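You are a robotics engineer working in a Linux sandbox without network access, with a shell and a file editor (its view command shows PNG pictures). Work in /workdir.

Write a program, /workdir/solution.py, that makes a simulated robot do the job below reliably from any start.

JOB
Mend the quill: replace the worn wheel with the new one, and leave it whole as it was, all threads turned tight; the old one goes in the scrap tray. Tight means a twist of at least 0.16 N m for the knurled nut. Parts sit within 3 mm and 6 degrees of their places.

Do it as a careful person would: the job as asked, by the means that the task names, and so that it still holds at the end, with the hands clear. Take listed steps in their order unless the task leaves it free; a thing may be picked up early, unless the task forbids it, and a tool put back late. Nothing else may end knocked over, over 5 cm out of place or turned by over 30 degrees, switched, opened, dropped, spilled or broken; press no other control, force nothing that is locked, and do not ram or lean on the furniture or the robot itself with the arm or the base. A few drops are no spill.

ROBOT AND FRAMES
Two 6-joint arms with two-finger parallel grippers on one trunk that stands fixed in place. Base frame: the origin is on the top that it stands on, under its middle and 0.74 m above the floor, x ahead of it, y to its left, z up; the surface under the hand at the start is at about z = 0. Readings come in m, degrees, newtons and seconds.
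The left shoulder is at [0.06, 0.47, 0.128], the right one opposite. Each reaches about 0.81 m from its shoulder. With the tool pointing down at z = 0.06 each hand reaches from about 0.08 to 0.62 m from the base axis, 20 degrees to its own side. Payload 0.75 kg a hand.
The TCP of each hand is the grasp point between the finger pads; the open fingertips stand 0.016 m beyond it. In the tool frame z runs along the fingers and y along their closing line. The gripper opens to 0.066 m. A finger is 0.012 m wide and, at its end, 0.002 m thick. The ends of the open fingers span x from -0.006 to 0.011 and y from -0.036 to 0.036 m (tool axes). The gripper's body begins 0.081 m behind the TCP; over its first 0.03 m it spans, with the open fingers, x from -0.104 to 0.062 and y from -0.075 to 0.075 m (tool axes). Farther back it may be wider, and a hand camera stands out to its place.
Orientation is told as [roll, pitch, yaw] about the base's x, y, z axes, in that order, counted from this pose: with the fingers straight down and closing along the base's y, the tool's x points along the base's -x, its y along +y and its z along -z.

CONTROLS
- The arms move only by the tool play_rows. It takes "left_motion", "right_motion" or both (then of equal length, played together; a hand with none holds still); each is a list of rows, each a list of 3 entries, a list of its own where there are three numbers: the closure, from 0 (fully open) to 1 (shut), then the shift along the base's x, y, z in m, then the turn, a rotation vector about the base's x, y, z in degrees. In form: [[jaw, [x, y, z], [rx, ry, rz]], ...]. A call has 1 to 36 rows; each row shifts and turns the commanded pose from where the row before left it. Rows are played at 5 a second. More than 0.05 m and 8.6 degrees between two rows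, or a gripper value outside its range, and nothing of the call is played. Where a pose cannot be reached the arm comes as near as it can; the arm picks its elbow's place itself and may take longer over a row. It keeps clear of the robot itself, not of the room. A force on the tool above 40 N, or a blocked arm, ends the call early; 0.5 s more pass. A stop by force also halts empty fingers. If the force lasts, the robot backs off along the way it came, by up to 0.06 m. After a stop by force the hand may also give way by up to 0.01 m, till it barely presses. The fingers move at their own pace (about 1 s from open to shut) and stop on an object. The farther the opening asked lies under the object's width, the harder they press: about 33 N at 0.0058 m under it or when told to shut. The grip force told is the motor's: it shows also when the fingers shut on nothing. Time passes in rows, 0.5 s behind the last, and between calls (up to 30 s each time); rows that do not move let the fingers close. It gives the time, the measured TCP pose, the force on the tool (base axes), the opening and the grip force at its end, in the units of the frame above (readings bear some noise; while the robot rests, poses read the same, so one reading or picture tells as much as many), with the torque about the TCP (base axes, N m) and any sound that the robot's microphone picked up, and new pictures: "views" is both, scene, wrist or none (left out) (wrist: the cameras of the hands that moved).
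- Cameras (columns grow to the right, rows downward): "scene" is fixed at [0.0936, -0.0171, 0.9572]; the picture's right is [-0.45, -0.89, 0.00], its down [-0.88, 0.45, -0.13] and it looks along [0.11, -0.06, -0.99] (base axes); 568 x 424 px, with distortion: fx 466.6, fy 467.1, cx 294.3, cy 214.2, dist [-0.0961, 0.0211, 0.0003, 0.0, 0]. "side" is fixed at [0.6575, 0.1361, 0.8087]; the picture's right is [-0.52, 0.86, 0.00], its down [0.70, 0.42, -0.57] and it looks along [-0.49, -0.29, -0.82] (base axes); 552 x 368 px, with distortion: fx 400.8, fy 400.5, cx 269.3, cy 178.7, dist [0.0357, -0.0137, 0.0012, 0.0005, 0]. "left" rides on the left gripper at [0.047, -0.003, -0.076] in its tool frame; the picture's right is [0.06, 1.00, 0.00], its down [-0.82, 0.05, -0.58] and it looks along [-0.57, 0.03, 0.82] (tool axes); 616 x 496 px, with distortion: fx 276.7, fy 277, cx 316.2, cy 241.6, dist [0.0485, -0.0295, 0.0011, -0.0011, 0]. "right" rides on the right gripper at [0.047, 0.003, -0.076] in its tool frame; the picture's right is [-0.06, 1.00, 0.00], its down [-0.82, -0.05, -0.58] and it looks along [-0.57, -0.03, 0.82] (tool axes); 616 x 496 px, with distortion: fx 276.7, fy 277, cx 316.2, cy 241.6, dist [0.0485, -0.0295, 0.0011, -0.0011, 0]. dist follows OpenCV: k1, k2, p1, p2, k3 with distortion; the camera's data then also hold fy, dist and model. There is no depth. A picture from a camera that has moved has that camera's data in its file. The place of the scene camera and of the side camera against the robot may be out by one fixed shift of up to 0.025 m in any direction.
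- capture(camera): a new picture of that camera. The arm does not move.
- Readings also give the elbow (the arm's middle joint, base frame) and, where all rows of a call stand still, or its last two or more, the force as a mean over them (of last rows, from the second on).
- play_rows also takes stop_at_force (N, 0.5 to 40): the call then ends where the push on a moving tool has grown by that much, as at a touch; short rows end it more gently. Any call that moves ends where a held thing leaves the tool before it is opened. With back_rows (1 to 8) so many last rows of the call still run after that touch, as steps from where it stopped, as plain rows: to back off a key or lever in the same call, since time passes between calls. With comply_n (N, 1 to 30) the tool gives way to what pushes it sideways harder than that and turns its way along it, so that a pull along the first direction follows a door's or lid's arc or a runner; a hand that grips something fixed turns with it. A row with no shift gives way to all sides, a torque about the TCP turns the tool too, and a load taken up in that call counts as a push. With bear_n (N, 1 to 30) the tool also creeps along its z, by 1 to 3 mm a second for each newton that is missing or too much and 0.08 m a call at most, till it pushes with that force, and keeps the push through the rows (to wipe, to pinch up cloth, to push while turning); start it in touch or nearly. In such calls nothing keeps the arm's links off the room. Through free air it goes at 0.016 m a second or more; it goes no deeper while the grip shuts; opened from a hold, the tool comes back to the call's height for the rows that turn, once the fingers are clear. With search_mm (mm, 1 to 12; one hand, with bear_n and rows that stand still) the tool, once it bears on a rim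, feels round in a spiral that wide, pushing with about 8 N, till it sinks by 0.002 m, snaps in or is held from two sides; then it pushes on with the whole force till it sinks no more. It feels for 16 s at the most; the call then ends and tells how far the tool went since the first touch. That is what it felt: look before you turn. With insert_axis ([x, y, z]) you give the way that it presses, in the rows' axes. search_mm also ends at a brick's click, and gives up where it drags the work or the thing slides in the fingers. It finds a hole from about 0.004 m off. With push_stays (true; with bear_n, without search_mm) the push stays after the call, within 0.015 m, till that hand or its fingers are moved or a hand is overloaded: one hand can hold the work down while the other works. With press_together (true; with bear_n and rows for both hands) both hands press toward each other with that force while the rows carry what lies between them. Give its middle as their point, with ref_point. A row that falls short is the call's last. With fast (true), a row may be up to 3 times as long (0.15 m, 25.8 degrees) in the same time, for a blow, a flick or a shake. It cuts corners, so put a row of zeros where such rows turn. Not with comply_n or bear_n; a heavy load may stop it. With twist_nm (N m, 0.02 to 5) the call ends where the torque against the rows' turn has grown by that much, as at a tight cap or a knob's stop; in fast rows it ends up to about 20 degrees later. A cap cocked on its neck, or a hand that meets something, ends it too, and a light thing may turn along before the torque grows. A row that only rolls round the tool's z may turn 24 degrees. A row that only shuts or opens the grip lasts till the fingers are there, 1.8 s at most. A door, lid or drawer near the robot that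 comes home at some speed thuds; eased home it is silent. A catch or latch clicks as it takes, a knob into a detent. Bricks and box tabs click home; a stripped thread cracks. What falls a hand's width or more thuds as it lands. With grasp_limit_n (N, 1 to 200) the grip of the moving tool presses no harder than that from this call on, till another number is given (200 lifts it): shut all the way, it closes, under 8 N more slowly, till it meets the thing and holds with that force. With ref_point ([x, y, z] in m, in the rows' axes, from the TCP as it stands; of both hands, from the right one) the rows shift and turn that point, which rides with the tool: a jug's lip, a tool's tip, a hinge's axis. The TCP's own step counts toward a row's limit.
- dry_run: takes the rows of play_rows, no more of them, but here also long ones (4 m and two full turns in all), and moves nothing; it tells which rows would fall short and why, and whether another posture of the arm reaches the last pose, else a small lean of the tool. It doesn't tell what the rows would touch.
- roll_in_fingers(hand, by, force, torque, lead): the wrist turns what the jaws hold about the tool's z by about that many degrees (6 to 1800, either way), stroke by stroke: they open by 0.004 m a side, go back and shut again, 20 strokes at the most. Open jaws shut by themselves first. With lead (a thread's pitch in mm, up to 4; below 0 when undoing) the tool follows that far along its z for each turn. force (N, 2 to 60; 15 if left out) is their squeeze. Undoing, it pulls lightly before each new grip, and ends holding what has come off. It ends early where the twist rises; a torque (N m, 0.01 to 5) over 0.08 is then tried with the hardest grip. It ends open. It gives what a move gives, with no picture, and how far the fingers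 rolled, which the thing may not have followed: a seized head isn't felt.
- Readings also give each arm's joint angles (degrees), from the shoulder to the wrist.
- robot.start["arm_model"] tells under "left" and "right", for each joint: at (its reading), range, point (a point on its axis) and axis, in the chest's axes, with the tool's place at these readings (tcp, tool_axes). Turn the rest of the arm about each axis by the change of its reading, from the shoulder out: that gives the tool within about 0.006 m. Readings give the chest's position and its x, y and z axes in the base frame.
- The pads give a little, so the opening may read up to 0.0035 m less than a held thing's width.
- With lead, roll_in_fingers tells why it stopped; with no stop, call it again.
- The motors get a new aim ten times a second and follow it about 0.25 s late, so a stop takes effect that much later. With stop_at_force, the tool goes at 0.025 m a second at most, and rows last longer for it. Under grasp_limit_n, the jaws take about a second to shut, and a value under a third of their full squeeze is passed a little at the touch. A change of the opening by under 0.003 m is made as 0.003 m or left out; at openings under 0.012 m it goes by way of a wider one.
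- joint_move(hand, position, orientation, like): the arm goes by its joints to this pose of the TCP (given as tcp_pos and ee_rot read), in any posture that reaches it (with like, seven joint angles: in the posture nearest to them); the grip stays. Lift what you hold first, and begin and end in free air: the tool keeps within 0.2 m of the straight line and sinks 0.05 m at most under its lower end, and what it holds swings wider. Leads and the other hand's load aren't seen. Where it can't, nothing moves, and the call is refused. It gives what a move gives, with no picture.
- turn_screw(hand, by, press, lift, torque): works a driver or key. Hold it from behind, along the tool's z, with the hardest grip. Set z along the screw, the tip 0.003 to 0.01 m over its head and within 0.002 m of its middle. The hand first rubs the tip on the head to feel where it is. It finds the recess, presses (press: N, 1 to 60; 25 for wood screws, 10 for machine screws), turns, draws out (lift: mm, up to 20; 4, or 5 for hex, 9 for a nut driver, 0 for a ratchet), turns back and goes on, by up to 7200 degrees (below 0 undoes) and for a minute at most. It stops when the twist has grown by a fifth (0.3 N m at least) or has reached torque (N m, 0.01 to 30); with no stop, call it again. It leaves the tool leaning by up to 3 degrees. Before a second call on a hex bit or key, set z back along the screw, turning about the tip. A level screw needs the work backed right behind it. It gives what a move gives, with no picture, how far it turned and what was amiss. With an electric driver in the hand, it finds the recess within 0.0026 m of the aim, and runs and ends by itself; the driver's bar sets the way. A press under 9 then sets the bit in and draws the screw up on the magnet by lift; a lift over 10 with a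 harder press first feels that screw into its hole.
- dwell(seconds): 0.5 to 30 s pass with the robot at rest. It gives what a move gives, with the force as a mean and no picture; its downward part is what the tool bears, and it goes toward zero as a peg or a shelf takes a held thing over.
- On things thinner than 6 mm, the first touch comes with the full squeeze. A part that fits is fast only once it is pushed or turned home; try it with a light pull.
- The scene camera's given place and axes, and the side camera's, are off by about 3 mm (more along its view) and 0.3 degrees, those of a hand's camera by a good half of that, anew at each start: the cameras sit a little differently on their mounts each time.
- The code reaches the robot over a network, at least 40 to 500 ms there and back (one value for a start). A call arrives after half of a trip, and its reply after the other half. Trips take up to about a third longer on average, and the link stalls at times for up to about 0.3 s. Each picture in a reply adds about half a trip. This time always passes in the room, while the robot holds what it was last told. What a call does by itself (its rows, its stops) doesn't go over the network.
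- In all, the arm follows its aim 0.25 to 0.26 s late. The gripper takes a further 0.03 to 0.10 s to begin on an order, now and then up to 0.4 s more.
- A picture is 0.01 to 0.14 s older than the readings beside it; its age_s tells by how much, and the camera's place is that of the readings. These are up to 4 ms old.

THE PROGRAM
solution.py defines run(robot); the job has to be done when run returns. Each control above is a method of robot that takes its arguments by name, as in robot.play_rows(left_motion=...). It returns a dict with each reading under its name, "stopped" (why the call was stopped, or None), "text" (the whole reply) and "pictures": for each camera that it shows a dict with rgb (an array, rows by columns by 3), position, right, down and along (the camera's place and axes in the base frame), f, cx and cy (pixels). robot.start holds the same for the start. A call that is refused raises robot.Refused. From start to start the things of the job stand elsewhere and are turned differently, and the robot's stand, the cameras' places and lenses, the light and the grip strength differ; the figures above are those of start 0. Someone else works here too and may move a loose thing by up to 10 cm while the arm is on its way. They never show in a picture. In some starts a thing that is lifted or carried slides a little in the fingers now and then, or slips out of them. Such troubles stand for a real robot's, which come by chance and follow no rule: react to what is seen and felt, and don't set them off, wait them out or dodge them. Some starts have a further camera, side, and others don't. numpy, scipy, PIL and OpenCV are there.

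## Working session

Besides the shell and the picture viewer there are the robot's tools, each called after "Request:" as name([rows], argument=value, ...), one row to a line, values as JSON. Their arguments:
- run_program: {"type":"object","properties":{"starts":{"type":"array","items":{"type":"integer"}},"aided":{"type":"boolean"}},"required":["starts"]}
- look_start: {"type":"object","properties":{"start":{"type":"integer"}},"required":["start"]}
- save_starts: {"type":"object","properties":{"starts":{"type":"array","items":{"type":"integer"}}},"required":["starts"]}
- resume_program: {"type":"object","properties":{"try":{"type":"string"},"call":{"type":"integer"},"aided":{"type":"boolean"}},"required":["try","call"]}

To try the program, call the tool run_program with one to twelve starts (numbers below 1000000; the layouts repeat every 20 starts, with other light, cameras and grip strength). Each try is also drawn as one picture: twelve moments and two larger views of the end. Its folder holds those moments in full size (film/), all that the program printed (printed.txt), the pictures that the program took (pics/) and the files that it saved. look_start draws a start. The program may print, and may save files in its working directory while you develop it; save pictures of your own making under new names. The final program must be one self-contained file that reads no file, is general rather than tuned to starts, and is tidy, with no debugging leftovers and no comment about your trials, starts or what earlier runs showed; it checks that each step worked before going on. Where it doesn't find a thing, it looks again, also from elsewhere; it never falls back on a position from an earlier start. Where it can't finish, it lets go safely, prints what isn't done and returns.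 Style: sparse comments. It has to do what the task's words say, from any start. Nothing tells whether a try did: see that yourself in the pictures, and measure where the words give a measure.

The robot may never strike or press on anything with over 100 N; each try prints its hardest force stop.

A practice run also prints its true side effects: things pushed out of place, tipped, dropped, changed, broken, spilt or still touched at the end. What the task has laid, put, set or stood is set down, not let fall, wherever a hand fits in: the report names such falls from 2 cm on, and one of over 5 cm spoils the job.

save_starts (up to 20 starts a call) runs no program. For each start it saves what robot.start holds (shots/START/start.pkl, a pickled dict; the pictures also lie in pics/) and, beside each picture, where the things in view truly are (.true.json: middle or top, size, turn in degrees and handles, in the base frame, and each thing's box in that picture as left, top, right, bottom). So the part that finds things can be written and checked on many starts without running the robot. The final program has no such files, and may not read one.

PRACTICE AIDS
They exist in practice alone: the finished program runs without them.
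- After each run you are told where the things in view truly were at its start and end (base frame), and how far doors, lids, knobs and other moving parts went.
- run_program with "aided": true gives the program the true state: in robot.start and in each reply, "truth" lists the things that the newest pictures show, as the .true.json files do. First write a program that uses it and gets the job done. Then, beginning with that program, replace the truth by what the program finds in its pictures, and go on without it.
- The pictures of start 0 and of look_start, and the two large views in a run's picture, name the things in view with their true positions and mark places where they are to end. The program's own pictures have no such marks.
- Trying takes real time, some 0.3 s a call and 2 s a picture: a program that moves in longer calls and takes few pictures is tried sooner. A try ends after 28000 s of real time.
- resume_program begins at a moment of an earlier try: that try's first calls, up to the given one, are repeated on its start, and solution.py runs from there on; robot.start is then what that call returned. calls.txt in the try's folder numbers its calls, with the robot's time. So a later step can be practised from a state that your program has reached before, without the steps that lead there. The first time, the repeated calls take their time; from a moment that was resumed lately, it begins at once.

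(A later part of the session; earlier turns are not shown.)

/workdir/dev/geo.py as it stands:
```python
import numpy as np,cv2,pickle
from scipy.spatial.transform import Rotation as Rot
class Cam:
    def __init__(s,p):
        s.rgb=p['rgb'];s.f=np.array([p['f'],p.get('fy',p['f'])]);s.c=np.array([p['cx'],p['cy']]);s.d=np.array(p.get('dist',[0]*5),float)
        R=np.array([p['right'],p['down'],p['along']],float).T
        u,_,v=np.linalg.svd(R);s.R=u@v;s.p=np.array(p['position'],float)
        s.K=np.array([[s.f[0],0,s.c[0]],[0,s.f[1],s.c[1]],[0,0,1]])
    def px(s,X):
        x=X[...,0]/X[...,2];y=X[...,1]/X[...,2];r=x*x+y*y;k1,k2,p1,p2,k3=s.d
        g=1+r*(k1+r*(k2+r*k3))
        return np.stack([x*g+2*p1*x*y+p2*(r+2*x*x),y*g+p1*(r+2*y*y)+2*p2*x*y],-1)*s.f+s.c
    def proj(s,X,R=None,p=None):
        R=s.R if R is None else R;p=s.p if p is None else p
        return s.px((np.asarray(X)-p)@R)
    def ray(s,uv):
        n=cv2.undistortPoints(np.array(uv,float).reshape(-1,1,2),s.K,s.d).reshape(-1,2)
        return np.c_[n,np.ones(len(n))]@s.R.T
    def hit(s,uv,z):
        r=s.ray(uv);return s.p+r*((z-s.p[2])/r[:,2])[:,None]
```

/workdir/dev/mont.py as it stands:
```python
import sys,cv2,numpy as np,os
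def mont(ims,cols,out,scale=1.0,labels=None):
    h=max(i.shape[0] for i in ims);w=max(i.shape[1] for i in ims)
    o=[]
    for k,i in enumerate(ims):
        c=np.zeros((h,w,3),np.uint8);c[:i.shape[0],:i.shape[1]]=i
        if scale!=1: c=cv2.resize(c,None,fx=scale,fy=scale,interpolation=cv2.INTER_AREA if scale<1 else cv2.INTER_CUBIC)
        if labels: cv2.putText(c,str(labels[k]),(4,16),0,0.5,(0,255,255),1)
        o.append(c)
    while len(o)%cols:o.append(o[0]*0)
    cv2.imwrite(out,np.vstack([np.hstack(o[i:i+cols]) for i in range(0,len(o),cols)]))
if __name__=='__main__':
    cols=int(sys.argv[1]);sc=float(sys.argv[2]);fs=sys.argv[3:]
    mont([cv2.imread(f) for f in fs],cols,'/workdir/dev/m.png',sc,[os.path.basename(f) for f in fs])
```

```bash
cd /workdir/dev; cat > t4.py <<'EOF'
from geo import *
from mont import mont
np.set_printoptions(suppress=True,linewidth=200)
B=np.diag([-1,1,-1.])
ims=[]
for s in range(20):
    d=pickle.load(open(f'../shots/{s}/start.pkl','rb'))
    for h in('left','right'):
        c=Cam(d['pictures'][h]);R=Rot.from_euler('xyz',d[h+'_ee_rot'],degrees=True).as_matrix()@B
        if s<4:print(s,h,(R.T@(c.p-d[h+'_tcp_pos'])*1000).round(1),(R.T@c.R).T.round(3).tolist(),c.f,c.c,c.d)
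        if s<4:
            im=c.rgb[150:260,170:460,::-1]
            ims.append((255*(im/255.)**0.6).astype(np.uint8))
mont(ims,2,'m.png',3)
EOF
python3 t4.py
cd /workdir; cat > solution.py <<'EOF'
import numpy as np, pickle
LOG=[]
def rows(j,d,rv=(0,0,0),hold=0,n=None):
    d=np.array(d,float);rv=np.array(rv,float)
    n=n or max(1,int(np.ceil(max(np.linalg.norm(d)/0.02,np.linalg.norm(rv)/6))))
    return [[j,list(d/n),list(rv/n)]]*n+[[j,[0,0,0],[0,0,0]]]*hold
def run(robot):
    def play(tag,m):
        r=robot.play_rows(left_motion=m);LOG.append((tag,m,r));return r
    s=robot.start;LOG.append(('start',[],{k:v for k,v in s.items() if k!='pictures'}))
    robot.play_rows(right_motion=rows(0,[-0.05,-0.25,0.0]))
    t=np.array([0.30,0.06,0.19])
    play('go',rows(0,t-s['left_tcp_pos'],hold=2))
    LOG.append(('dwell',[],robot.dwell(seconds=10)))
    rng=np.random.default_rng(1);cur=np.zeros(6)
    for k in range(70):
        sc=rng.choice([0.002,0.005,0.012])
        new=np.clip(cur*0.7+rng.normal(size=6)*sc*np.array([1,1,1,100,100,100]),[-.02,-.02,-.02,-3,-3,-3],[.02,.02,.02,3,3,3])
        d=new-cur;cur=new
        play('rand',rows(0,d[:3],d[3:],hold=int(rng.integers(0,3))))
    pickle.dump(LOG,open('log.pkl','wb'))
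EOF
```

```text
0 left [ 45.8  -2.8 -75.5] [[0.061, 0.998, 0.001], [-0.817, 0.05, -0.574], [-0.573, 0.034, 0.819]] [276.7 277. ] [316.2 241.6] [ 0.0485 -0.0295  0.0011 -0.0011  0.    ]
0 right [ 45.9   2.5 -75.9] [[-0.06, 0.998, 0.002], [-0.817, -0.048, -0.575], [-0.574, -0.036, 0.818]] [276.7 277. ] [316.2 241.6] [ 0.0485 -0.0295  0.0011 -0.0011  0.    ]
1 left [ 45.8  -3.3 -75.7] [[0.06, 0.998, 0.001], [-0.818, 0.05, -0.573], [-0.572, 0.034, 0.819]] [276.7 277. ] [316.2 241.6] [ 0.0485 -0.0295  0.0011 -0.0011  0.    ]
1 right [ 46.    2.2 -76. ] [[-0.06, 0.998, 0.001], [-0.817, -0.049, -0.574], [-0.573, -0.035, 0.819]] [276.7 277. ] [316.2 241.6] [ 0.0485 -0.0295  0.0011 -0.0011  0.    ]
2 left [ 47.2  -2.4 -75.5] [[0.059, 0.998, 0.0], [-0.816, 0.048, -0.576], [-0.575, 0.034, 0.818]] [276.7 277. ] [316.2 241.6] [ 0.0485 -0.0295  0.0011 -0.0011  0.    ]
2 right [ 46.4   3.3 -76.3] [[-0.06, 0.998, 0.0], [-0.816, -0.049, -0.575], [-0.574, -0.035, 0.818]] [276.7 277. ] [316.2 241.6] [ 0.0485 -0.0295  0.0011 -0.0011  0.    ]
3 left [ 46.5  -3.4 -75.7] [[0.059, 0.998, -0.0], [-0.818, 0.049, -0.573], [-0.572, 0.034, 0.819]] [276.7 277. ] [316.2 241.6] [ 0.0485 -0.0295  0.0011 -0.0011  0.    ]
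3 right [ 46.7   1.9 -76.1] [[-0.06, 0.998, -0.001], [-0.817, -0.049, -0.574], [-0.573, -0.034, 0.819]] [276.7 277. ] [316.2 241.6] [ 0.0485 -0.0295  0.0011 -0.0011  0.    ]
```

View /workdir/dev/m.png

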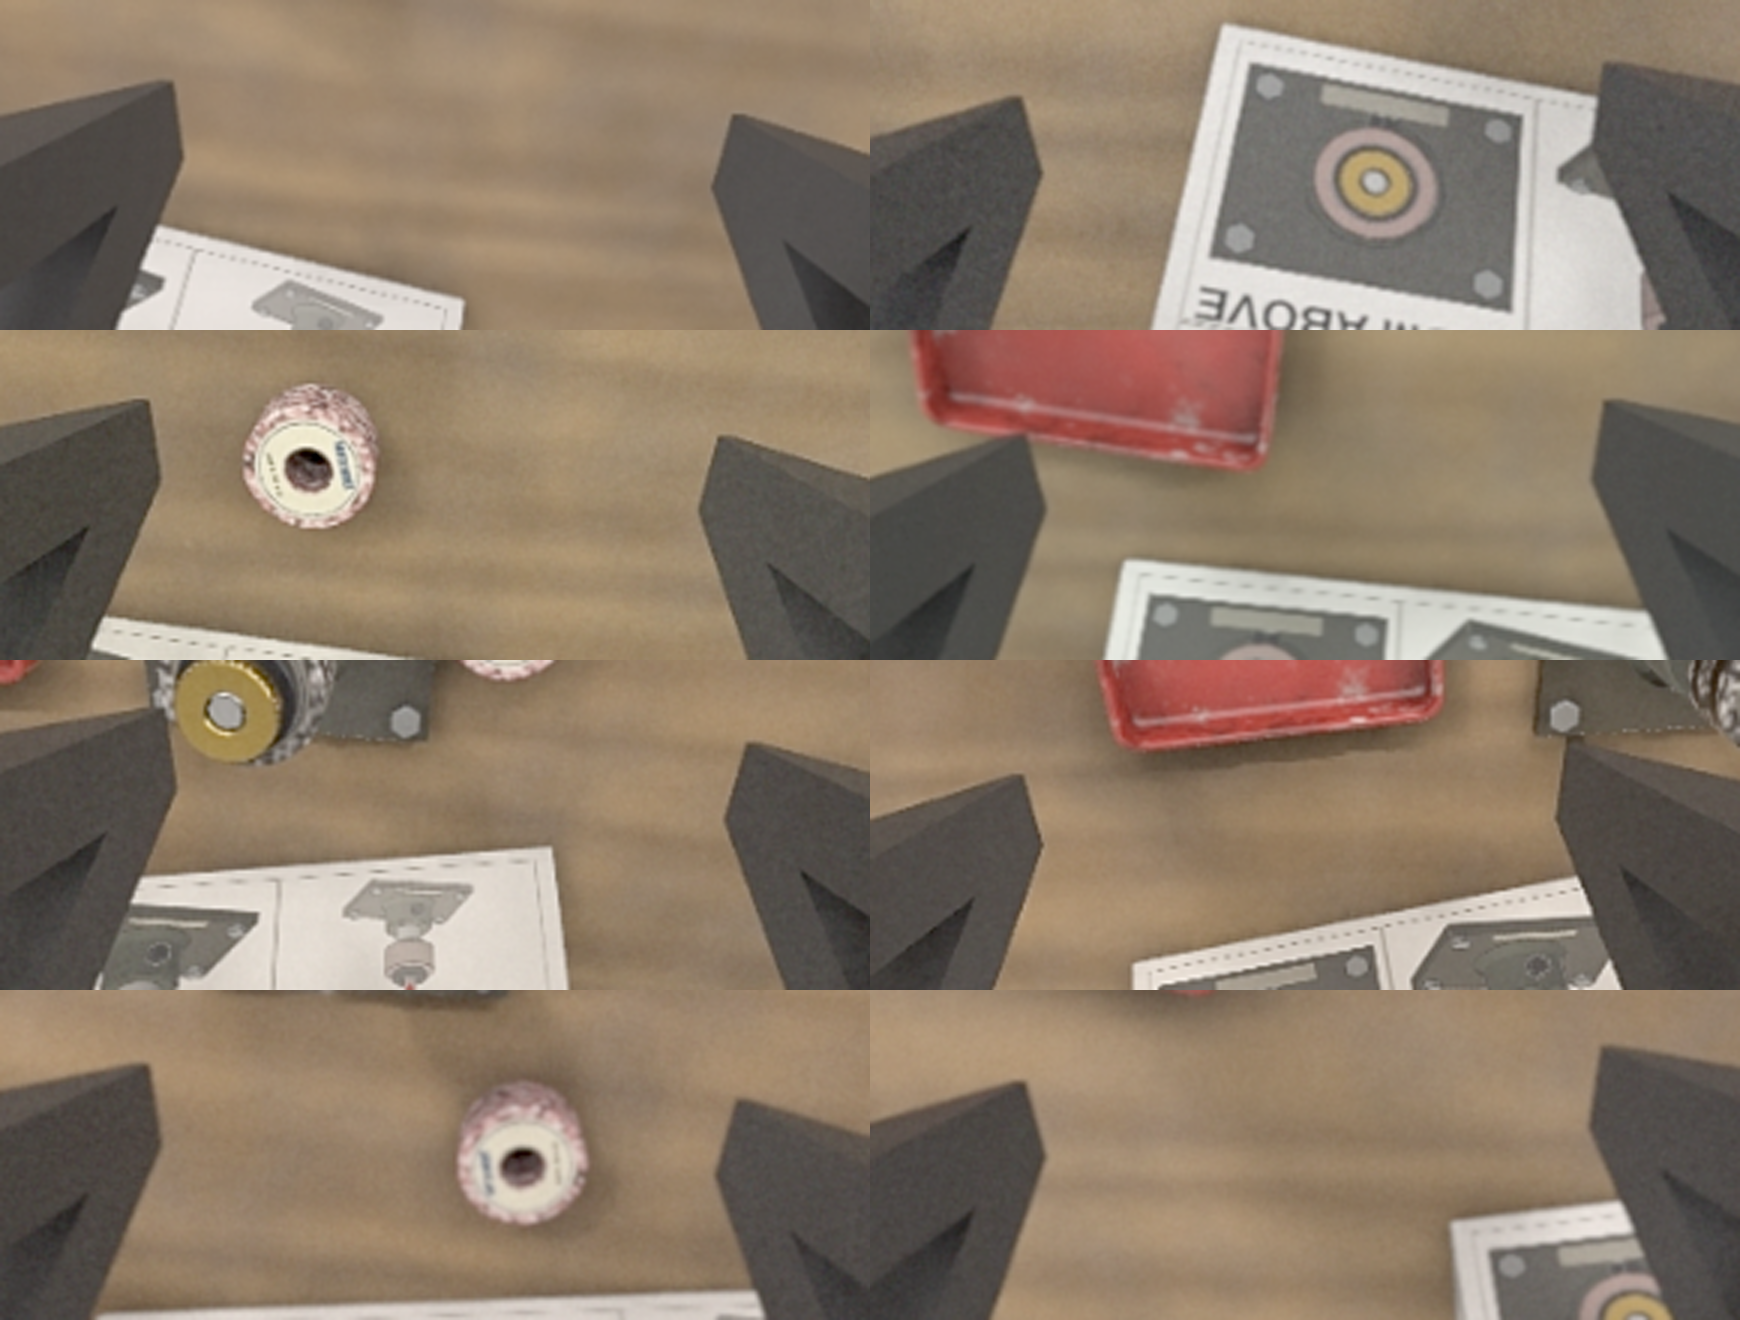

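Request:
run_program(starts=[8,5], aided=true)

```text
start 8: the program ran to its end; ended at 87 s after 73 calls; force stops 0; side effects: none; picture: runs/003_start8/film.png
truly, at the start (base frame, m): new wheel middle [0.399, 0.175, 0.016], turned 129.0 degrees; wheel flange middle [0.265, 0.1, 0.113], turned -90.0 degrees; knurled nut middle [0.265, 0.1, 0.126], turned -90.0 degrees; worn wheel middle [0.265, 0.1, 0.092], turned -90.0 degrees; scrap tray top [0.346, -0.15, 0.004], turned -64.0 degrees; scrap tray middle [0.346, -0.15, 0.013], turned -64.0 degrees; leaflet middle [0.576, 0.024, 0.133], turned -91.0 degrees
truly, at the end (base frame, m): new wheel middle [0.399, 0.175, 0.016], turned 129.0 degrees; wheel flange middle [0.265, 0.1, 0.113], turned -90.0 degrees; knurled nut middle [0.265, 0.1, 0.126], turned -90.0 degrees; worn wheel middle [0.265, 0.1, 0.092], turned -90.0 degrees; scrap tray top [0.346, -0.15, 0.004], turned -64.0 degrees; leaflet middle [0.576, 0.024, 0.133], turned -91.0 degrees; scrap tray middle [0.346, -0.15, 0.013], turned -64.0 degrees

start 5: the program ran to its end; ended at 85 s after 73 calls; force stops 0; side effects: none; picture: runs/003_start5/film.png
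truly, at the start (base frame, m): new wheel middle [0.361, 0.223, 0.016], turned 133.0 degrees; wheel flange middle [0.315, 0.05, 0.113], turned -90.0 degrees; knurled nut middle [0.315, 0.05, 0.126], turned -90.0 degrees; worn wheel middle [0.315, 0.05, 0.092], turned -90.0 degrees; scrap tray top [0.233, -0.161, 0.004], turned -100.0 degrees; scrap tray middle [0.233, -0.161, 0.013], turned -100.0 degrees; leaflet middle [0.611, 0.047, 0.133], turned -96.0 degrees
truly, at the end (base frame, m): new wheel middle [0.361, 0.223, 0.016], turned 133.0 degrees; wheel flange middle [0.315, 0.05, 0.113], turned -90.0 degrees; knurled nut middle [0.315, 0.05, 0.126], turned -90.0 degrees; worn wheel middle [0.315, 0.05, 0.092], turned -90.0 degrees; scrap tray top [0.233, -0.161, 0.004], turned -100.0 degrees; scrap tray middle [0.233, -0.161, 0.013], turned -100.0 degrees; leaflet middle [0.611, 0.047, 0.133], turned -96.0 degrees
```

```bash
cd /workdir/dev; cat > t5.py <<'EOF'
from geo import *
import sys
from scipy.optimize import least_squares
import matplotlib
np.set_printoptions(suppress=True,linewidth=200)
EOF
python3 t5.py; cat > t5.py <<'EOF'
from geo import *
import sys
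from scipy.optimize import least_squares
np.set_printoptions(suppress=True,linewidth=200)
B=np.diag([-1,1,-1.])
L=pickle.load(open('../runs/002_start8/log.pkl','rb'))
for t,d in L:
    if d.get('pictures') and 'left' in d['pictures']:
        c=Cam(d['pictures']['left']);R=Rot.from_euler('xyz',d['left_ee_rot'],degrees=True).as_matrix()@B
        print((R.T@(c.p-d['left_tcp_pos'])*1000).round(1),end='')
print()
for run in('003_start8','003_start5'):
    L=pickle.load(open(f'../runs/{run}/log.pkl','rb'))
    M=L[0][2]['arm_model']['left'];J=[0,1,3,4,5,6]
    def fk(q):
        R=np.eye(3);t=np.array([0,0,.128])
        for j,v in zip(J,q):
            a=np.array(M['axis'][j]);a=a/np.linalg.norm(a);r=Rot.from_rotvec(a*np.radians(v-M['at'][j])).as_matrix();p=np.array(M['point'][j])
            t=t+R@(p-r@p);R=R@r
        return R@np.array(M['tool_axes']).T,R@M['tcp']+t
    def ik(R,p,q):
        def f(q):
            a,b=fk(q);return np.r_[b-p,Rot.from_matrix(a@R.T).as_rotvec()*.2]
        return least_squares(f,q).x
    s=L[0][2];p=np.array(s['left_tcp_pos']);R=Rot.from_euler('xyz',s['left_ee_rot'],degrees=True).as_matrix()@B
    prev=None;out=[]
    for tag,m,r in L[1:]:
        for _,d,rv in m:p=p+d;R=Rot.from_rotvec(np.radians(rv)).as_matrix()@R
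        Rm=Rot.from_euler('xyz',r['left_ee_rot'],degrees=True).as_matrix()@B
        q=ik(Rm,np.array(r['left_tcp_pos']),np.array(r['left_joint angles'])[J]);qc=ik(R,p,q)
        if prev is not None:out.append((qc-prev[0],q-prev[1],qc-q,len(m),np.array(r['left_tcp_pos'])-p,r['time_s']))
        prev=qc,q
    pickle.dump(out,open(run+'.pkl','wb'))
    if run.endswith('8'):
        for o in out[:26]:print(o[0].round(2),o[1].round(2),o[2].round(2),o[3],(o[4]*1000).round(1))
    im=np.full((600,1800,3),255,np.uint8)
    for j in range(6):
        x0=300*j+150;cv2.line(im,(x0,0),(x0,600),(0,0,0));cv2.line(im,(x0-140,300),(x0+140,300),(0,0,0))
        for o in out:cv2.circle(im,(int(x0+np.clip(o[1][j],-2.3,2.3)*60),int(300-o[2][j]*250)),3,(0,0,255) if o[0][j]>0 else (255,0,0),-1)
    cv2.imwrite(run+'.png',im)
cv2.imwrite('m.png',np.vstack([cv2.imread(r+'.png') for r in('003_start8','003_start5')]))
EOF
python3 t5.py
```

```text
[ 46.8  -2.3 -75.6][ 47.2  -2.4 -75.4][ 47.1  -2.3 -75.5][ 47.2  -2.4 -75.3][ 47.   -2.3 -75.3][ 47.2  -2.5 -75.4][ 47.1  -3.  -75.5][ 46.8  -3.2 -75.7][ 47.1  -2.2 -75.5][ 47.   -2.4 -75.8][ 47.1  -2.2 -75.5][ 47.4  -2.  -75.7][ 47.4  -2.2 -76.3]
[ 0.  0. -0.  0.  0.  0.] [ 0.07  0.24 -0.48 -0.04  0.1  -0.04] [-0.01  0.59 -1.03  0.17  0.54  0.1 ] 0 [-0.6  2.1 -0.5]
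[-0.51  0.52  0.42 -0.05 -0.43 -0.78] [-0.32  0.32  0.02  0.08 -0.3  -0.32] [-0.19  0.79 -0.63  0.04  0.4  -0.36] 2 [-2.   0.5  3.2]
[ 0.12 -0.18 -0.11 -0.17  0.15  0.16] [-0.04  0.03  0.04 -0.22 -0.09 -0.05] [-0.03  0.58 -0.78  0.1   0.64 -0.15] 2 [-0.4  0.9  0.7]
[-0.03 -0.11  0.03  0.1  -0.19  0.04] [ 0.01  0.12 -0.09  0.07  0.25  0.01] [-0.07  0.34 -0.65  0.13  0.2  -0.11] 1 [-1.   1.5 -0.6]
[-0.33 -0.48  1.58  0.19 -1.47 -0.37] [-0.26 -0.01  0.54  0.2  -0.88 -0.36] [-0.14 -0.13  0.38  0.12 -0.39 -0.13] 1 [-0.6 -0.4  0.9]
[-2.19 -2.29  5.74  2.27 -2.41 -1.45] [-2.05 -1.12  6.26  2.24 -2.89 -1.09] [-0.28 -1.3  -0.14  0.14  0.1  -0.49] 2 [ -1.1  -1.5 -11.2]
[ 1.93  1.72 -3.98 -1.23  1.71  1.48] [ 1.58 -0.01 -2.62 -1.1   1.19  1.1 ] [ 0.06  0.43 -1.5   0.01  0.61 -0.11] 1 [-1.4  3.3 -4.3]
[ 1.79 -1.07  0.74 -0.85 -0.04  2.48] [ 1.9  -0.02 -0.07 -0.94  0.18  2.42] [-0.05 -0.61 -0.7   0.09  0.4  -0.04] 1 [-0.3  0.4 -8.6]
[-0.29  0.95 -2.2   0.12  1.3  -0.73] [ 0.06 -0.1  -1.17 -0.08  0.78 -0.43] [-0.39  0.43 -1.73  0.29  0.92 -0.34] 3 [-3.5  1.6 -5.5]
[ 0.66  3.52 -5.15  0.14  1.88 -0.6 ] [ 0.15  3.12 -5.52  0.12  2.37 -0.73] [ 0.11  0.84 -1.35  0.3   0.43 -0.2 ] 3 [-0.1  4.2  0. ]
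[ 0.06 -0.22 -0.24 -1.05  0.34  0.42] [ 0.07  0.02 -0.07 -0.58  0.06  0.04] [ 0.11  0.6  -1.53 -0.17  0.71  0.17] 3 [-1.2  2.8 -2.9]
[-0.26 -0.32  0.03  0.29  0.4  -0.15] [ 0.04 -0.04 -0.07 -0.01  0.33  0.03] [-0.18  0.32 -1.42  0.13  0.78 -0.01] 2 [-2.   1.4 -4.7]
[ 0.92 -0.13 -1.61 -1.76  0.93 -0.53] [ 0.64 -0.   -1.99 -1.67  1.27 -0.18] [ 0.1   0.2  -1.04  0.04  0.45 -0.36] 3 [-0.   2.1 -3.7]
[-0.64 -0.05  0.58  0.64 -0.21  0.12] [-0.13  0.03 -0.05  0.14 -0.02 -0.13] [-0.41  0.12 -0.41  0.55  0.26 -0.12] 1 [-1.6 -0.3 -1.1]
[-0.45 -1.14  1.16  0.9  -0.94 -0.03] [-0.39 -0.07  1.4   0.93 -1.14 -0.01] [-0.46 -0.95 -0.65  0.52  0.46 -0.13] 2 [ -1.5  -1.6 -11.4]
[-0.28  0.19 -0.1   0.26  0.32  0.2 ] [-0.3  -0.03  0.39  0.52 -0.06  0.03] [-0.44 -0.72 -1.14  0.26  0.84  0.04] 3 [ -2.3  -1.5 -12. ]
[ 2.07  1.67 -4.92 -0.62  3.    2.24] [ 1.73  0.25 -4.69 -0.44  3.18  2.35] [-0.09  0.69 -1.37  0.08  0.66 -0.08] 3 [-1.6  2.  -1.3]
[-2.22 -0.11  1.3   1.19 -1.35 -3.31] [-1.93  0.07  0.07  0.87 -0.6  -3.03] [-0.38  0.51 -0.14  0.4  -0.08 -0.35] 3 [-2.3  0.3  3.6]
[-0.39  0.47  1.    0.27 -0.73 -0.2 ] [-0.43  0.21  1.5   0.36 -1.14 -0.4 ] [-0.34  0.78 -0.65  0.3   0.33 -0.15] 2 [-2.5  0.6  3.2]
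[-0.06 -0.43  1.19 -0.07 -0.61  0.16] [-0.04  0.07  0.84  0.1  -0.5   0.17] [-0.37  0.27 -0.3   0.13  0.22 -0.16] 1 [-2.5 -0.9  0.7]
[ 0.12 -0.61  1.26 -0.08 -0.71  0.14] [-0.02  0.04  1.28 -0.   -0.74  0.07] [-0.23 -0.38 -0.32  0.06  0.25 -0.09] 3 [-1.4 -1.1 -4.9]
[-0.25 -0.16  0.35 -0.28 -0.01 -0.07] [-0.21 -0.05  0.37 -0.1  -0.15 -0.02] [-0.26 -0.49 -0.35 -0.12  0.39 -0.14] 2 [-1.9 -2.  -6. ]
[ 0.84  2.08 -5.28 -0.81  2.02 -0.13] [ 0.5   0.53 -3.69 -0.98  1.29  0.02] [ 0.08  1.07 -1.94  0.05  1.12 -0.3 ] 2 [-0.8  3.1 -1. ]
[-1.75  0.63 -0.77  1.38 -1.44 -0.06] [-1.17  1.   -0.97  0.93 -0.99 -0.09] [-0.51  0.7  -1.75  0.49  0.66 -0.27] 2 [-4.2  1.7 -3.1]
[ 0.31 -1.3   1.98  0.41  1.01  0.47] [-0.03  0.09  1.69  0.48  0.71  0.52] [-0.17 -0.69 -1.46  0.43  0.95 -0.31] 2 [ -0.2   0.2 -13.6]
[ 0.37 -0.88  1.76 -0.17 -0.37 -1.7 ] [ 0.32 -0.5   1.56  0.01 -0.32 -1.4 ] [-0.13 -1.07 -1.26  0.25  0.9  -0.62] 2 [  0.   -0.4 -15.7]Traceback (most recent call last):
  File "/workdir/dev/t5.py", line 4, in <module>
    import matplotlib
ModuleNotFoundError: No module named 'matplotlib'
```

View /workdir/dev/m.png

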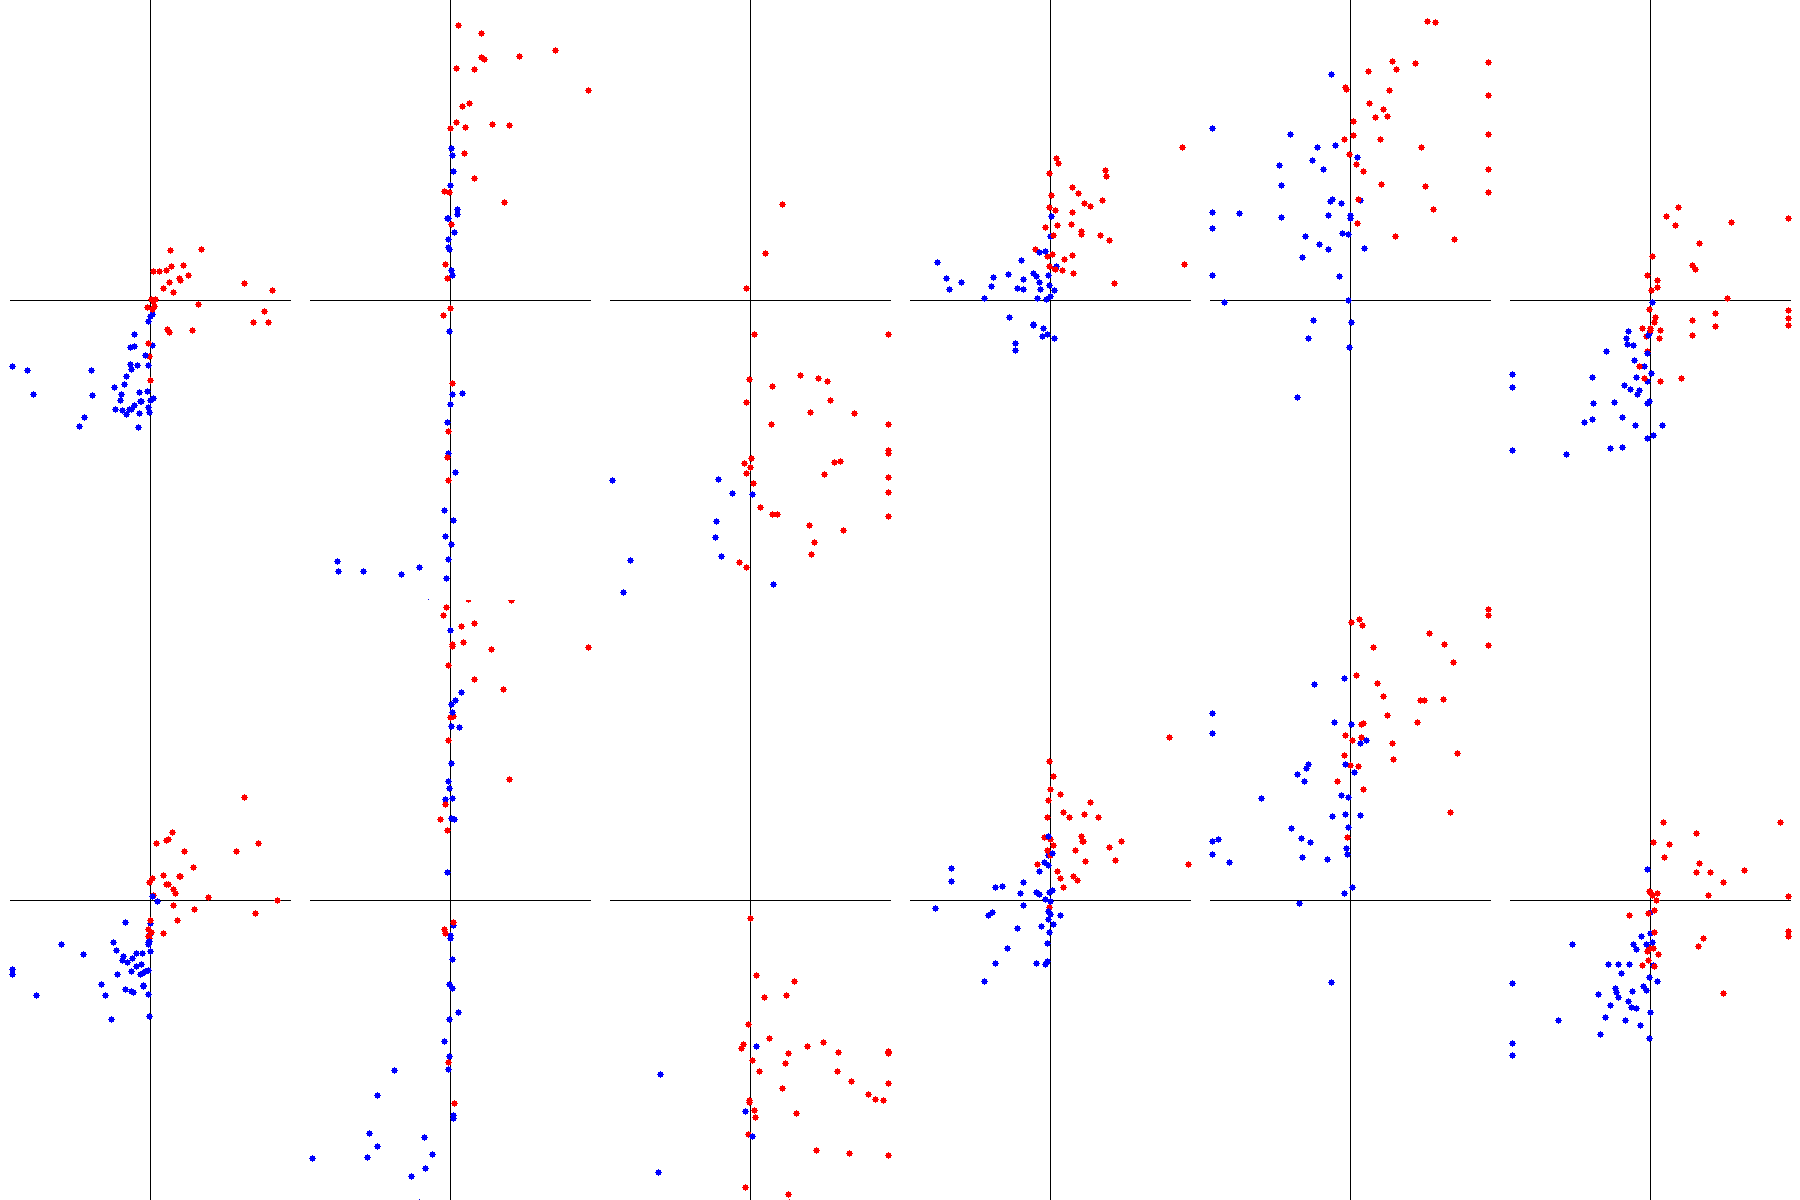

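```bash
cd /workdir/dev; cat > t6.py <<'EOF'
from geo import *
from scipy.optimize import least_squares
np.set_printoptions(suppress=True,linewidth=200)
B=np.diag([-1,1,-1.])
for run in('003_start8','003_start5'):
    L=pickle.load(open(f'../runs/{run}/log.pkl','rb'));out=pickle.load(open(run+'.pkl','rb'))
    M=L[0][2]['arm_model']['left'];J=[0,1,3,4,5,6]
    def jac(q):
        R=np.eye(3);t=np.array([0,0,.128]);A=[];P=[]
        for j,v in zip(J,q):
            a=np.array(M['axis'][j]);a=a/np.linalg.norm(a);r=Rot.from_rotvec(a*np.radians(v-M['at'][j])).as_matrix();p=np.array(M['point'][j])
            A.append(R@a);P.append(R@p+t)
            t=t+R@(p-r@p);R=R@r
        A=np.array(A);return np.c_[np.cross(A,R@M['tcp']+t-np.array(P)),A].T
    T=[];G=[];DQ=[]
    for (tag,m,r),o in zip(L[2:],out):
        T.append(jac(np.array(r['left_joint angles'])[J]).T@np.r_[r['left_force'],r['left_wrist_torque']]);G.append(o[2]);DQ.append(o[1])
    T=np.array(T);G=np.array(G);DQ=np.array(DQ)
    for j in range(6):
        c=np.polyfit(T[:,j],G[:,j],1);e=G[:,j]-np.polyval(c,T[:,j])
        mv=np.abs(DQ[:,j])>.15
        print(j,'lag=%.3f*tau+%.2f'%tuple(c),'res %.2f of %.2f'%(e.std(),G[:,j].std()),'tau range',np.percentile(T[:,j],[3,97]).round(2),'lag moving+',np.percentile(G[mv&(DQ[:,j]>0),j],[10,50,90]).round(2),'-',np.percentile(G[mv&(DQ[:,j]<0),j],[10,50,90]).round(2))
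    for (tag,m,r),o,t in list(zip(L[2:],out,T))[:14]:print(o[1].round(2),o[2].round(2),t.round(2),o[3])
EOF
python3 t6.py
```

```text
0 lag=-0.471*tau+-0.16 res 0.14 of 0.21 tau range [-0.48  0.7 ] lag moving+ [-0.12  0.06  0.14] - [-0.46 -0.38 -0.24]
1 lag=0.176*tau+-0.10 res 0.76 of 0.80 tau range [-1.85  2.42] lag moving+ [0.45 0.79 1.02] - [-1.37 -1.21 -1.07]
2 lag=-0.110*tau+-0.95 res 0.39 of 0.55 tau range [-4.48  4.94] lag moving+ [-1.03 -0.65 -0.28] - [-1.86 -1.53 -0.85]
3 lag=0.049*tau+0.17 res 0.19 of 0.19 tau range [-0.18  0.31] lag moving+ [0.12 0.29 0.5 ] - [-0.1   0.06  0.16]
4 lag=0.043*tau+0.48 res 0.30 of 0.32 tau range [-3.38  3.22] lag moving+ [0.31 0.69 0.95] - [-0.05  0.34  0.64]
5 lag=-3.905*tau+-0.19 res 0.21 of 0.24 tau range [-0.06  0.06] lag moving+ [-0.31 -0.06  0.32] - [-0.59 -0.36 -0.18]
[ 0.07  0.24 -0.48 -0.04  0.1  -0.04] [-0.01  0.59 -1.03  0.17  0.54  0.1 ] [-0.21  0.05  1.65 -0.12  1.45 -0.03] 0
[-0.32  0.32  0.02  0.08 -0.3  -0.32] [-0.19  0.79 -0.63  0.04  0.4  -0.36] [-0.06 -1.87 -1.38 -0.1   0.02  0.  ] 2
[-0.04  0.03  0.04 -0.22 -0.09 -0.05] [-0.03  0.58 -0.78  0.1   0.64 -0.15] [-0.44 -0.65  0.44 -0.08  0.69  0.01] 2
[ 0.01  0.12 -0.09  0.07  0.25  0.01] [-0.07  0.34 -0.65  0.13  0.2  -0.11] [ 0.07 -0.39  0.72 -0.03  0.96  0.03] 1
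[-0.26 -0.01  0.54  0.2  -0.88 -0.36] [-0.14 -0.13  0.38  0.12 -0.39 -0.13] [ 0.05 -1.49 -2.17 -0.05 -0.88  0.02] 1
[-2.05 -1.12  6.26  2.24 -2.89 -1.09] [-0.28 -1.3  -0.14  0.14  0.1  -0.49] [ 0.08 -0.58 -4.36  0.09 -3.13  0.03] 2
[ 1.58 -0.01 -2.62 -1.1   1.19  1.1 ] [ 0.06  0.43 -1.5   0.01  0.61 -0.11] [-0.25  1.51  3.55 -0.14  1.99 -0.05] 1
[ 1.9  -0.02 -0.07 -0.94  0.18  2.42] [-0.05 -0.61 -0.7   0.09  0.4  -0.04] [-0.18 -0.42 -3.68 -0.01 -2.86 -0.06] 1
[ 0.06 -0.1  -1.17 -0.08  0.78 -0.43] [-0.39  0.43 -1.73  0.29  0.92 -0.34] [0.29 2.44 3.8  0.16 1.76 0.02] 3
[ 0.15  3.12 -5.52  0.12  2.37 -0.73] [ 0.11  0.84 -1.35  0.3   0.43 -0.2 ] [-0.21  1.49  4.31 -0.14  2.87  0.02] 3
[ 0.07  0.02 -0.07 -0.58  0.06  0.04] [ 0.11  0.6  -1.53 -0.17  0.71  0.17] [-0.16  1.94  4.33  0.01  2.64 -0.02] 3
[ 0.04 -0.04 -0.07 -0.01  0.33  0.03] [-0.18  0.32 -1.42  0.13  0.78 -0.01] [0.19 2.37 3.9  0.15 2.01 0.02] 2
[ 0.64 -0.   -1.99 -1.67  1.27 -0.18] [ 0.1   0.2  -1.04  0.04  0.45 -0.36] [-0.36  2.11  4.34 -0.02  2.6   0.  ] 3
[-0.13  0.03 -0.05  0.14 -0.02 -0.13] [-0.41  0.12 -0.41  0.55  0.26 -0.12] [-0.16 -1.72 -1.82 -0.13 -0.53  0.05] 1
0 lag=-0.358*tau+-0.11 res 0.16 of 0.20 tau range [-0.58  0.57] lag moving+ [-0.05  0.08  0.24] - [-0.38 -0.28 -0.18]
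1 lag=0.204*tau+0.16 res 0.75 of 0.81 tau range [-2.08  2.52] lag moving+ [0.77 1.1  1.35] - [-1.19 -1.02 -0.7 ]
2 lag=-0.114*tau+-1.13 res 0.36 of 0.58 tau range [-5.21  5.26] lag moving+ [-1.09 -0.69 -0.49] - [-2.29 -1.69 -1.27]
3 lag=-0.045*tau+0.11 res 0.20 of 0.20 tau range [-0.21  0.27] lag moving+ [0.08 0.23 0.39] - [-0.25  0.02  0.12]
4 lag=0.060*tau+0.58 res 0.29 of 0.33 tau range [-3.8   3.45] lag moving+ [0.53 0.8  1.13] - [0.15 0.31 0.71]
5 lag=-3.810*tau+-0.18 res 0.19 of 0.23 tau range [-0.06  0.05] lag moving+ [-0.17  0.11  0.28] - [-0.52 -0.38 -0.19]
[ 0.06  0.06 -0.22 -0.02 -0.21 -0.04] [ 0.02  0.74 -1.25  0.14  0.47  0.12] [ 0.38  0.37  1.88  0.16  1.5  -0.03] 0
[-0.22  0.23 -0.01  0.05 -0.3  -0.22] [-0.27  1.03 -0.81  0.04  0.34 -0.43] [ 0.56 -1.34 -0.95  0.28  0.09  0.02] 2
[-0.03  0.17 -0.07 -0.   -0.09 -0.03] [-0.12  0.69 -0.85 -0.13  0.58 -0.24] [ 0.23 -1.46 -1.61  0.2  -0.41  0.04] 2
[-0.    0.03 -0.01 -0.   -0.02 -0.  ] [-0.14  0.55 -0.8  -0.03  0.41 -0.19] [-0.18 -1.26 -1.57  0.02 -0.46  0.02] 1
[-0.01 -0.04  1.46 -0.09 -1.47 -0.01] [-0.46  0.11 -0.69  0.25  0.41 -0.55] [-0.09 -1.62 -3.61  0.04 -2.03  0.03] 1
[-2.36 -1.2   6.09  2.38 -2.67 -1.52] [-0.3  -0.98 -1.02  0.14  0.66 -0.48] [ 0.18 -0.9  -4.99  0.09 -3.4   0.02] 2
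[ 1.43  0.01 -3.54 -1.03  1.79  0.98] [ 0.19  0.73 -1.47 -0.06  0.59  0.02] [-0.16  1.37  4.45 -0.03  2.8  -0.01] 1
[ 1.57 -0.   -0.14 -0.72  0.01  2.18] [ 0.41 -0.34 -0.59 -0.19  0.54  0.31] [-0.15  0.33 -0.56  0.04 -0.85 -0.01] 1
[ 0.13 -0.02 -1.34 -0.21  1.13 -0.06] [-0.01  0.64 -1.46  0.14  0.71 -0.36] [-0.39  1.96  4.71 -0.09  2.72  0.05] 3
[ 0.38  3.16 -4.93  0.23  1.57 -0.7 ] [ 0.27  1.01 -1.69  0.05  1.02 -0.26] [-0.63  2.09  5.25 -0.32  3.33  0.03] 3
[ 0.27  0.04 -0.41 -0.95  0.63  0.13] [ 0.06  0.75 -1.52 -0.05  0.74  0.03] [-0.33  1.76  4.78 -0.04  3.11 -0.01] 3
[ 0.01 -0.01 -0.02  0.    0.03  0.01] [-0.2   0.44 -1.46  0.24  1.11 -0.13] [-0.59  0.82  1.49 -0.16  0.65 -0.05] 2
[ 0.75 -0.08 -1.53 -1.64  1.25 -0.17] [-0.04  0.4  -1.54  0.13  0.8  -0.5 ] [-0.58  2.52  4.1  -0.06  2.21  0.02] 3
[-0.45  0.02 -0.03  0.53  0.08 -0.12] [-0.23  0.33 -0.94  0.24  0.51 -0.26] [0.18 0.7  1.98 0.04 1.36 0.01] 1
```

```bash
cd /workdir/dev; cat > t7.py <<'EOF'
from geo import *
from scipy.optimize import least_squares
from scipy.ndimage import map_coordinates
from mont import mont
np.set_printoptions(suppress=True,linewidth=200)
B=np.diag([-1,1,-1.])
S=[]
for s in range(20):
    d=pickle.load(open(f'../shots/{s}/start.pkl','rb'))
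    for h in('left','right'):
        c=Cam(d['pictures'][h]);R=Rot.from_euler('xyz',d[h+'_ee_rot'],degrees=True).as_matrix()@B
        c.p=R.T@(c.p-d[h+'_tcp_pos']);c.R=R.T@c.R;c.h=h;c.o=d[h+'_opening'];S.append(c)
for h in('left','right'):
    P=np.array([c.p for c in S if c.h==h]);Rm=Rot.from_matrix([c.R for c in S if c.h==h]).mean().as_matrix();print(h,P.mean(0)*1000,P.std(0)*1000,Rm.T.round(4).tolist(),set(c.o for c in S))
    for c in S:
        if c.h==h:c.p=P.mean(0);c.R=Rm
c=S[2]
pts=np.array([(20,97),(148,70),(160,148),(95,320)])/3+[170,150]-.33
r=c.ray(pts);X=c.p+r*((-0.033-c.p[1])/r[:,1])[:,None];X[0]=c.p+r[0]*((0.0-c.p[2])/r[0,2]);print(X*1000)
X[:,1]*=-1
def model(X):
    P=[];T=[];N=[]
    for sg in(1,-1):
        Y=X*[1,sg,1]
        for a,b in zip(Y,Y[1:]):
            for t in np.linspace(.15,.85,8):P.append(a+(b-a)*t);T.append((b-a)*sg)
    return np.array(P),np.array(T)
def search(ch,uv,n,reach):
    s=np.arange(-reach-1,reach+1.01,.25);t=n[:,::-1]*[1,-1]
    X=uv[:,None,None]+n[:,None,None]*s[None,:,None,None]+t[:,None,None]*np.array([-.8,0,.8])[None,None,:,None]
    v=map_coordinates(ch,[X[...,1],X[...,0]],order=1,mode='nearest').mean(2)
    g=-(v[:,8:]-v[:,:-8]);s=s[4:-4]
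    k=np.clip(g.argmax(1),2,len(s)-3);i=np.arange(len(g))
    a,b,c=g[i,k-2],g[i,k],g[i,k+2]
    return s[k]+np.clip(.25*(a-c)/np.minimum(a-2*b+c,-1e-6),-.5,.5),b
D=np.zeros((40,3));X0=X.copy()
for it,reach in enumerate([14,8,4,3,2,2]):
    P,T=model(X);M=[]
    for k,c in enumerate(S):
        uv=c.proj(P,p=c.p+D[k]);t=c.proj(P+T*1e-2,p=c.p+D[k])-uv;t/=np.linalg.norm(t,axis=1)[:,None];n=np.c_[t[:,1],-t[:,0]]*-1
        if it==0 and k==0:print(uv[[0,10,20,24]],n[[0,10,20,24]])
        off,mag=search(-np.minimum(c.rgb[...,0].astype(float),110),uv,n,reach);M.append((mag>8,uv+n*off[:,None],n))
        ok,m,n=M[-1]
        D[k]=least_squares(lambda d:((c.proj(P,p=c.p+d)-m)*n).sum(1)[ok],D[k],loss='cauchy',f_scale=reach/6,x_scale=1e-3).x
    def mk(x):
        Y=X0.copy();Y[:,0]+=x[:4];Y[1:3,2]+=x[4:6];return Y
    def res(x):
        P=model(mk(x))[0]
        return np.concatenate([((c.proj(P,p=c.p+D[k]-x[6:9])-M[k][1])*M[k][2]).sum(1)[M[k][0]] for k,c in enumerate(S)]+[(x[6:9]-D.mean(0))*1e6])
    x=least_squares(res,np.r_[np.zeros(6),D.mean(0)],loss='soft_l1',f_scale=.3,x_scale=1e-3).x;X=mk(x);D-=x[6:9]
    print((X*1000).round(2).tolist(),np.median(np.abs(res(x))),D.mean(0)*1000)
print((D*1000).round(1).reshape(20,6));print(D.std(0)*1000,D[::2].mean(0)*1000,D[1::2].mean(0)*1000)
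ims=[]
for k in(0,1,4,5,16,17):
    c=S[k];im=cv2.resize(c.rgb[150:270,160:470,::-1],None,fx=3,fy=3,interpolation=cv2.INTER_CUBIC)
    for u in c.proj(model(X)[0],p=c.p+D[k]):cv2.circle(im,tuple(((u-[160,150]+.5)*3-.5).round().astype(int)),2,(0,0,255),-1)
    ims.append(im)
mont(ims,2,'m.png',.8)
EOF
python3 t7.py
```

```text
left [ 46.46179129  -2.74975159 -75.5611272 ] [0.49928044 0.4015825  0.13719745] [[0.0602, 0.9982, -0.0002], [-0.8168, 0.0492, -0.5749], [-0.5738, 0.0347, 0.8182]] {0.066, 0.0659}
right [ 46.46989008   2.7996493  -76.08820182] [0.42659195 0.51091609 0.21049099] [[-0.0594, 0.9982, -0.0003], [-0.8166, -0.0487, -0.5751], [-0.5741, -0.0339, 0.8181]] {0.066, 0.0659}
[[ 11.91878708 -40.80813121   0.        ]
 [  9.7866405  -33.          13.76668702]
 [  0.19587912 -33.          13.82493667]
 [ -5.51750729 -33.         -11.70827704]]
[[448.15401629 195.42460411]
 [411.22464012 193.25754157]
 [415.807669   237.97743102]
 [183.6141834  180.47214459]] [[ 0.30830469 -0.95128766]
 [-0.96118562 -0.27590254]
 [-0.95371093  0.30072491]
 [-0.20594397 -0.97856379]]
[[12.16, 40.81, 0.0], [9.15, 33.0, 16.07], [-1.2, 33.0, 16.11], [-5.9, 33.0, -11.71]] 1.5012608871643383 [-0.         -0.25030903 -0.00000132]
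[[12.16, 40.81, 0.0], [9.14, 33.0, 16.09], [-1.23, 33.0, 16.12], [-5.9, 33.0, -11.71]] 0.2739325099484923 [-0.         -0.25308247 -0.00000034]
[[12.16, 40.81, 0.0], [9.14, 33.0, 16.09], [-1.23, 33.0, 16.11], [-5.9, 33.0, -11.71]] 0.26729868623304237 [ 0.         -0.25423503 -0.00000035]
[[12.16, 40.81, 0.0], [9.14, 33.0, 16.09], [-1.23, 33.0, 16.11], [-5.9, 33.0, -11.71]] 0.26737712719182005 [ 0.         -0.25612131 -0.00000034]
[[12.16, 40.81, 0.0], [9.14, 33.0, 16.08], [-1.23, 33.0, 16.11], [-5.9, 33.0, -11.71]] 0.25904965122346446 [-0.         -0.25796552 -0.00000033]
[[12.16, 40.81, 0.0], [9.14, 33.0, 16.08], [-1.23, 33.0, 16.11], [-5.9, 33.0, -11.71]] 0.2593952264469571 [-0.         -0.25759964 -0.00000033]
[[ 1.5 -1.5 -1.  -1.5 -0.6  2.1]
 [ 0.1  0.8 -0.1 -0.6 -0.8  1.7]
 [-2.9 -1.5  0.3  2.8  1.9 -3.2]
 [-0.8 -0.2  2.9 -1.6 -0.6  0.6]
 [ 0.8 -0.4 -1.5  3.9  0.5 -2.3]
 [ 0.7  1.2 -2.5  1.7 -2.4 -0.9]
 [-1.1  2.7  0.5 -1.3 -1.3 -0.6]
 [ 2.  -0.3 -1.5  0.6  0.6  1.6]
 [-0.2 -0.1 -1.4  1.8 -3.5 -2.3]
 [ 0.1  0.4 -0.  -0.6 -2.5 -1. ]
 [ 2.2 -2.  -3.3  0.1  0.8  1.9]
 [ 0.6 -1.4 -1.3  2.5 -0.1 -0.1]
 [-1.   0.7  1.2  0.3  0.   0. ]
 [-1.3  0.2 -0.7 -1.1  0.5  0.6]
 [-0.1 -1.3 -1.8  0.5 -0.5  1.1]
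 [-2.4  0.2  1.7 -0.2  0.9  0.3]
 [-2.2  1.1  0.9  0.4 -1.4  0.5]
 [-0.   1.8  1.4 -1.6 -0.6  3. ]
 [ 0.1 -2.  -0.8 -1.8  1.1  3.2]
 [-0.8 -0.8  0.4  0.7  0.   0.5]]
[1.47733313 1.28297566 1.61460076] [-0.24334688 -0.12091076 -0.33447473] [ 0.24334688 -0.39428852  0.33447408]
```

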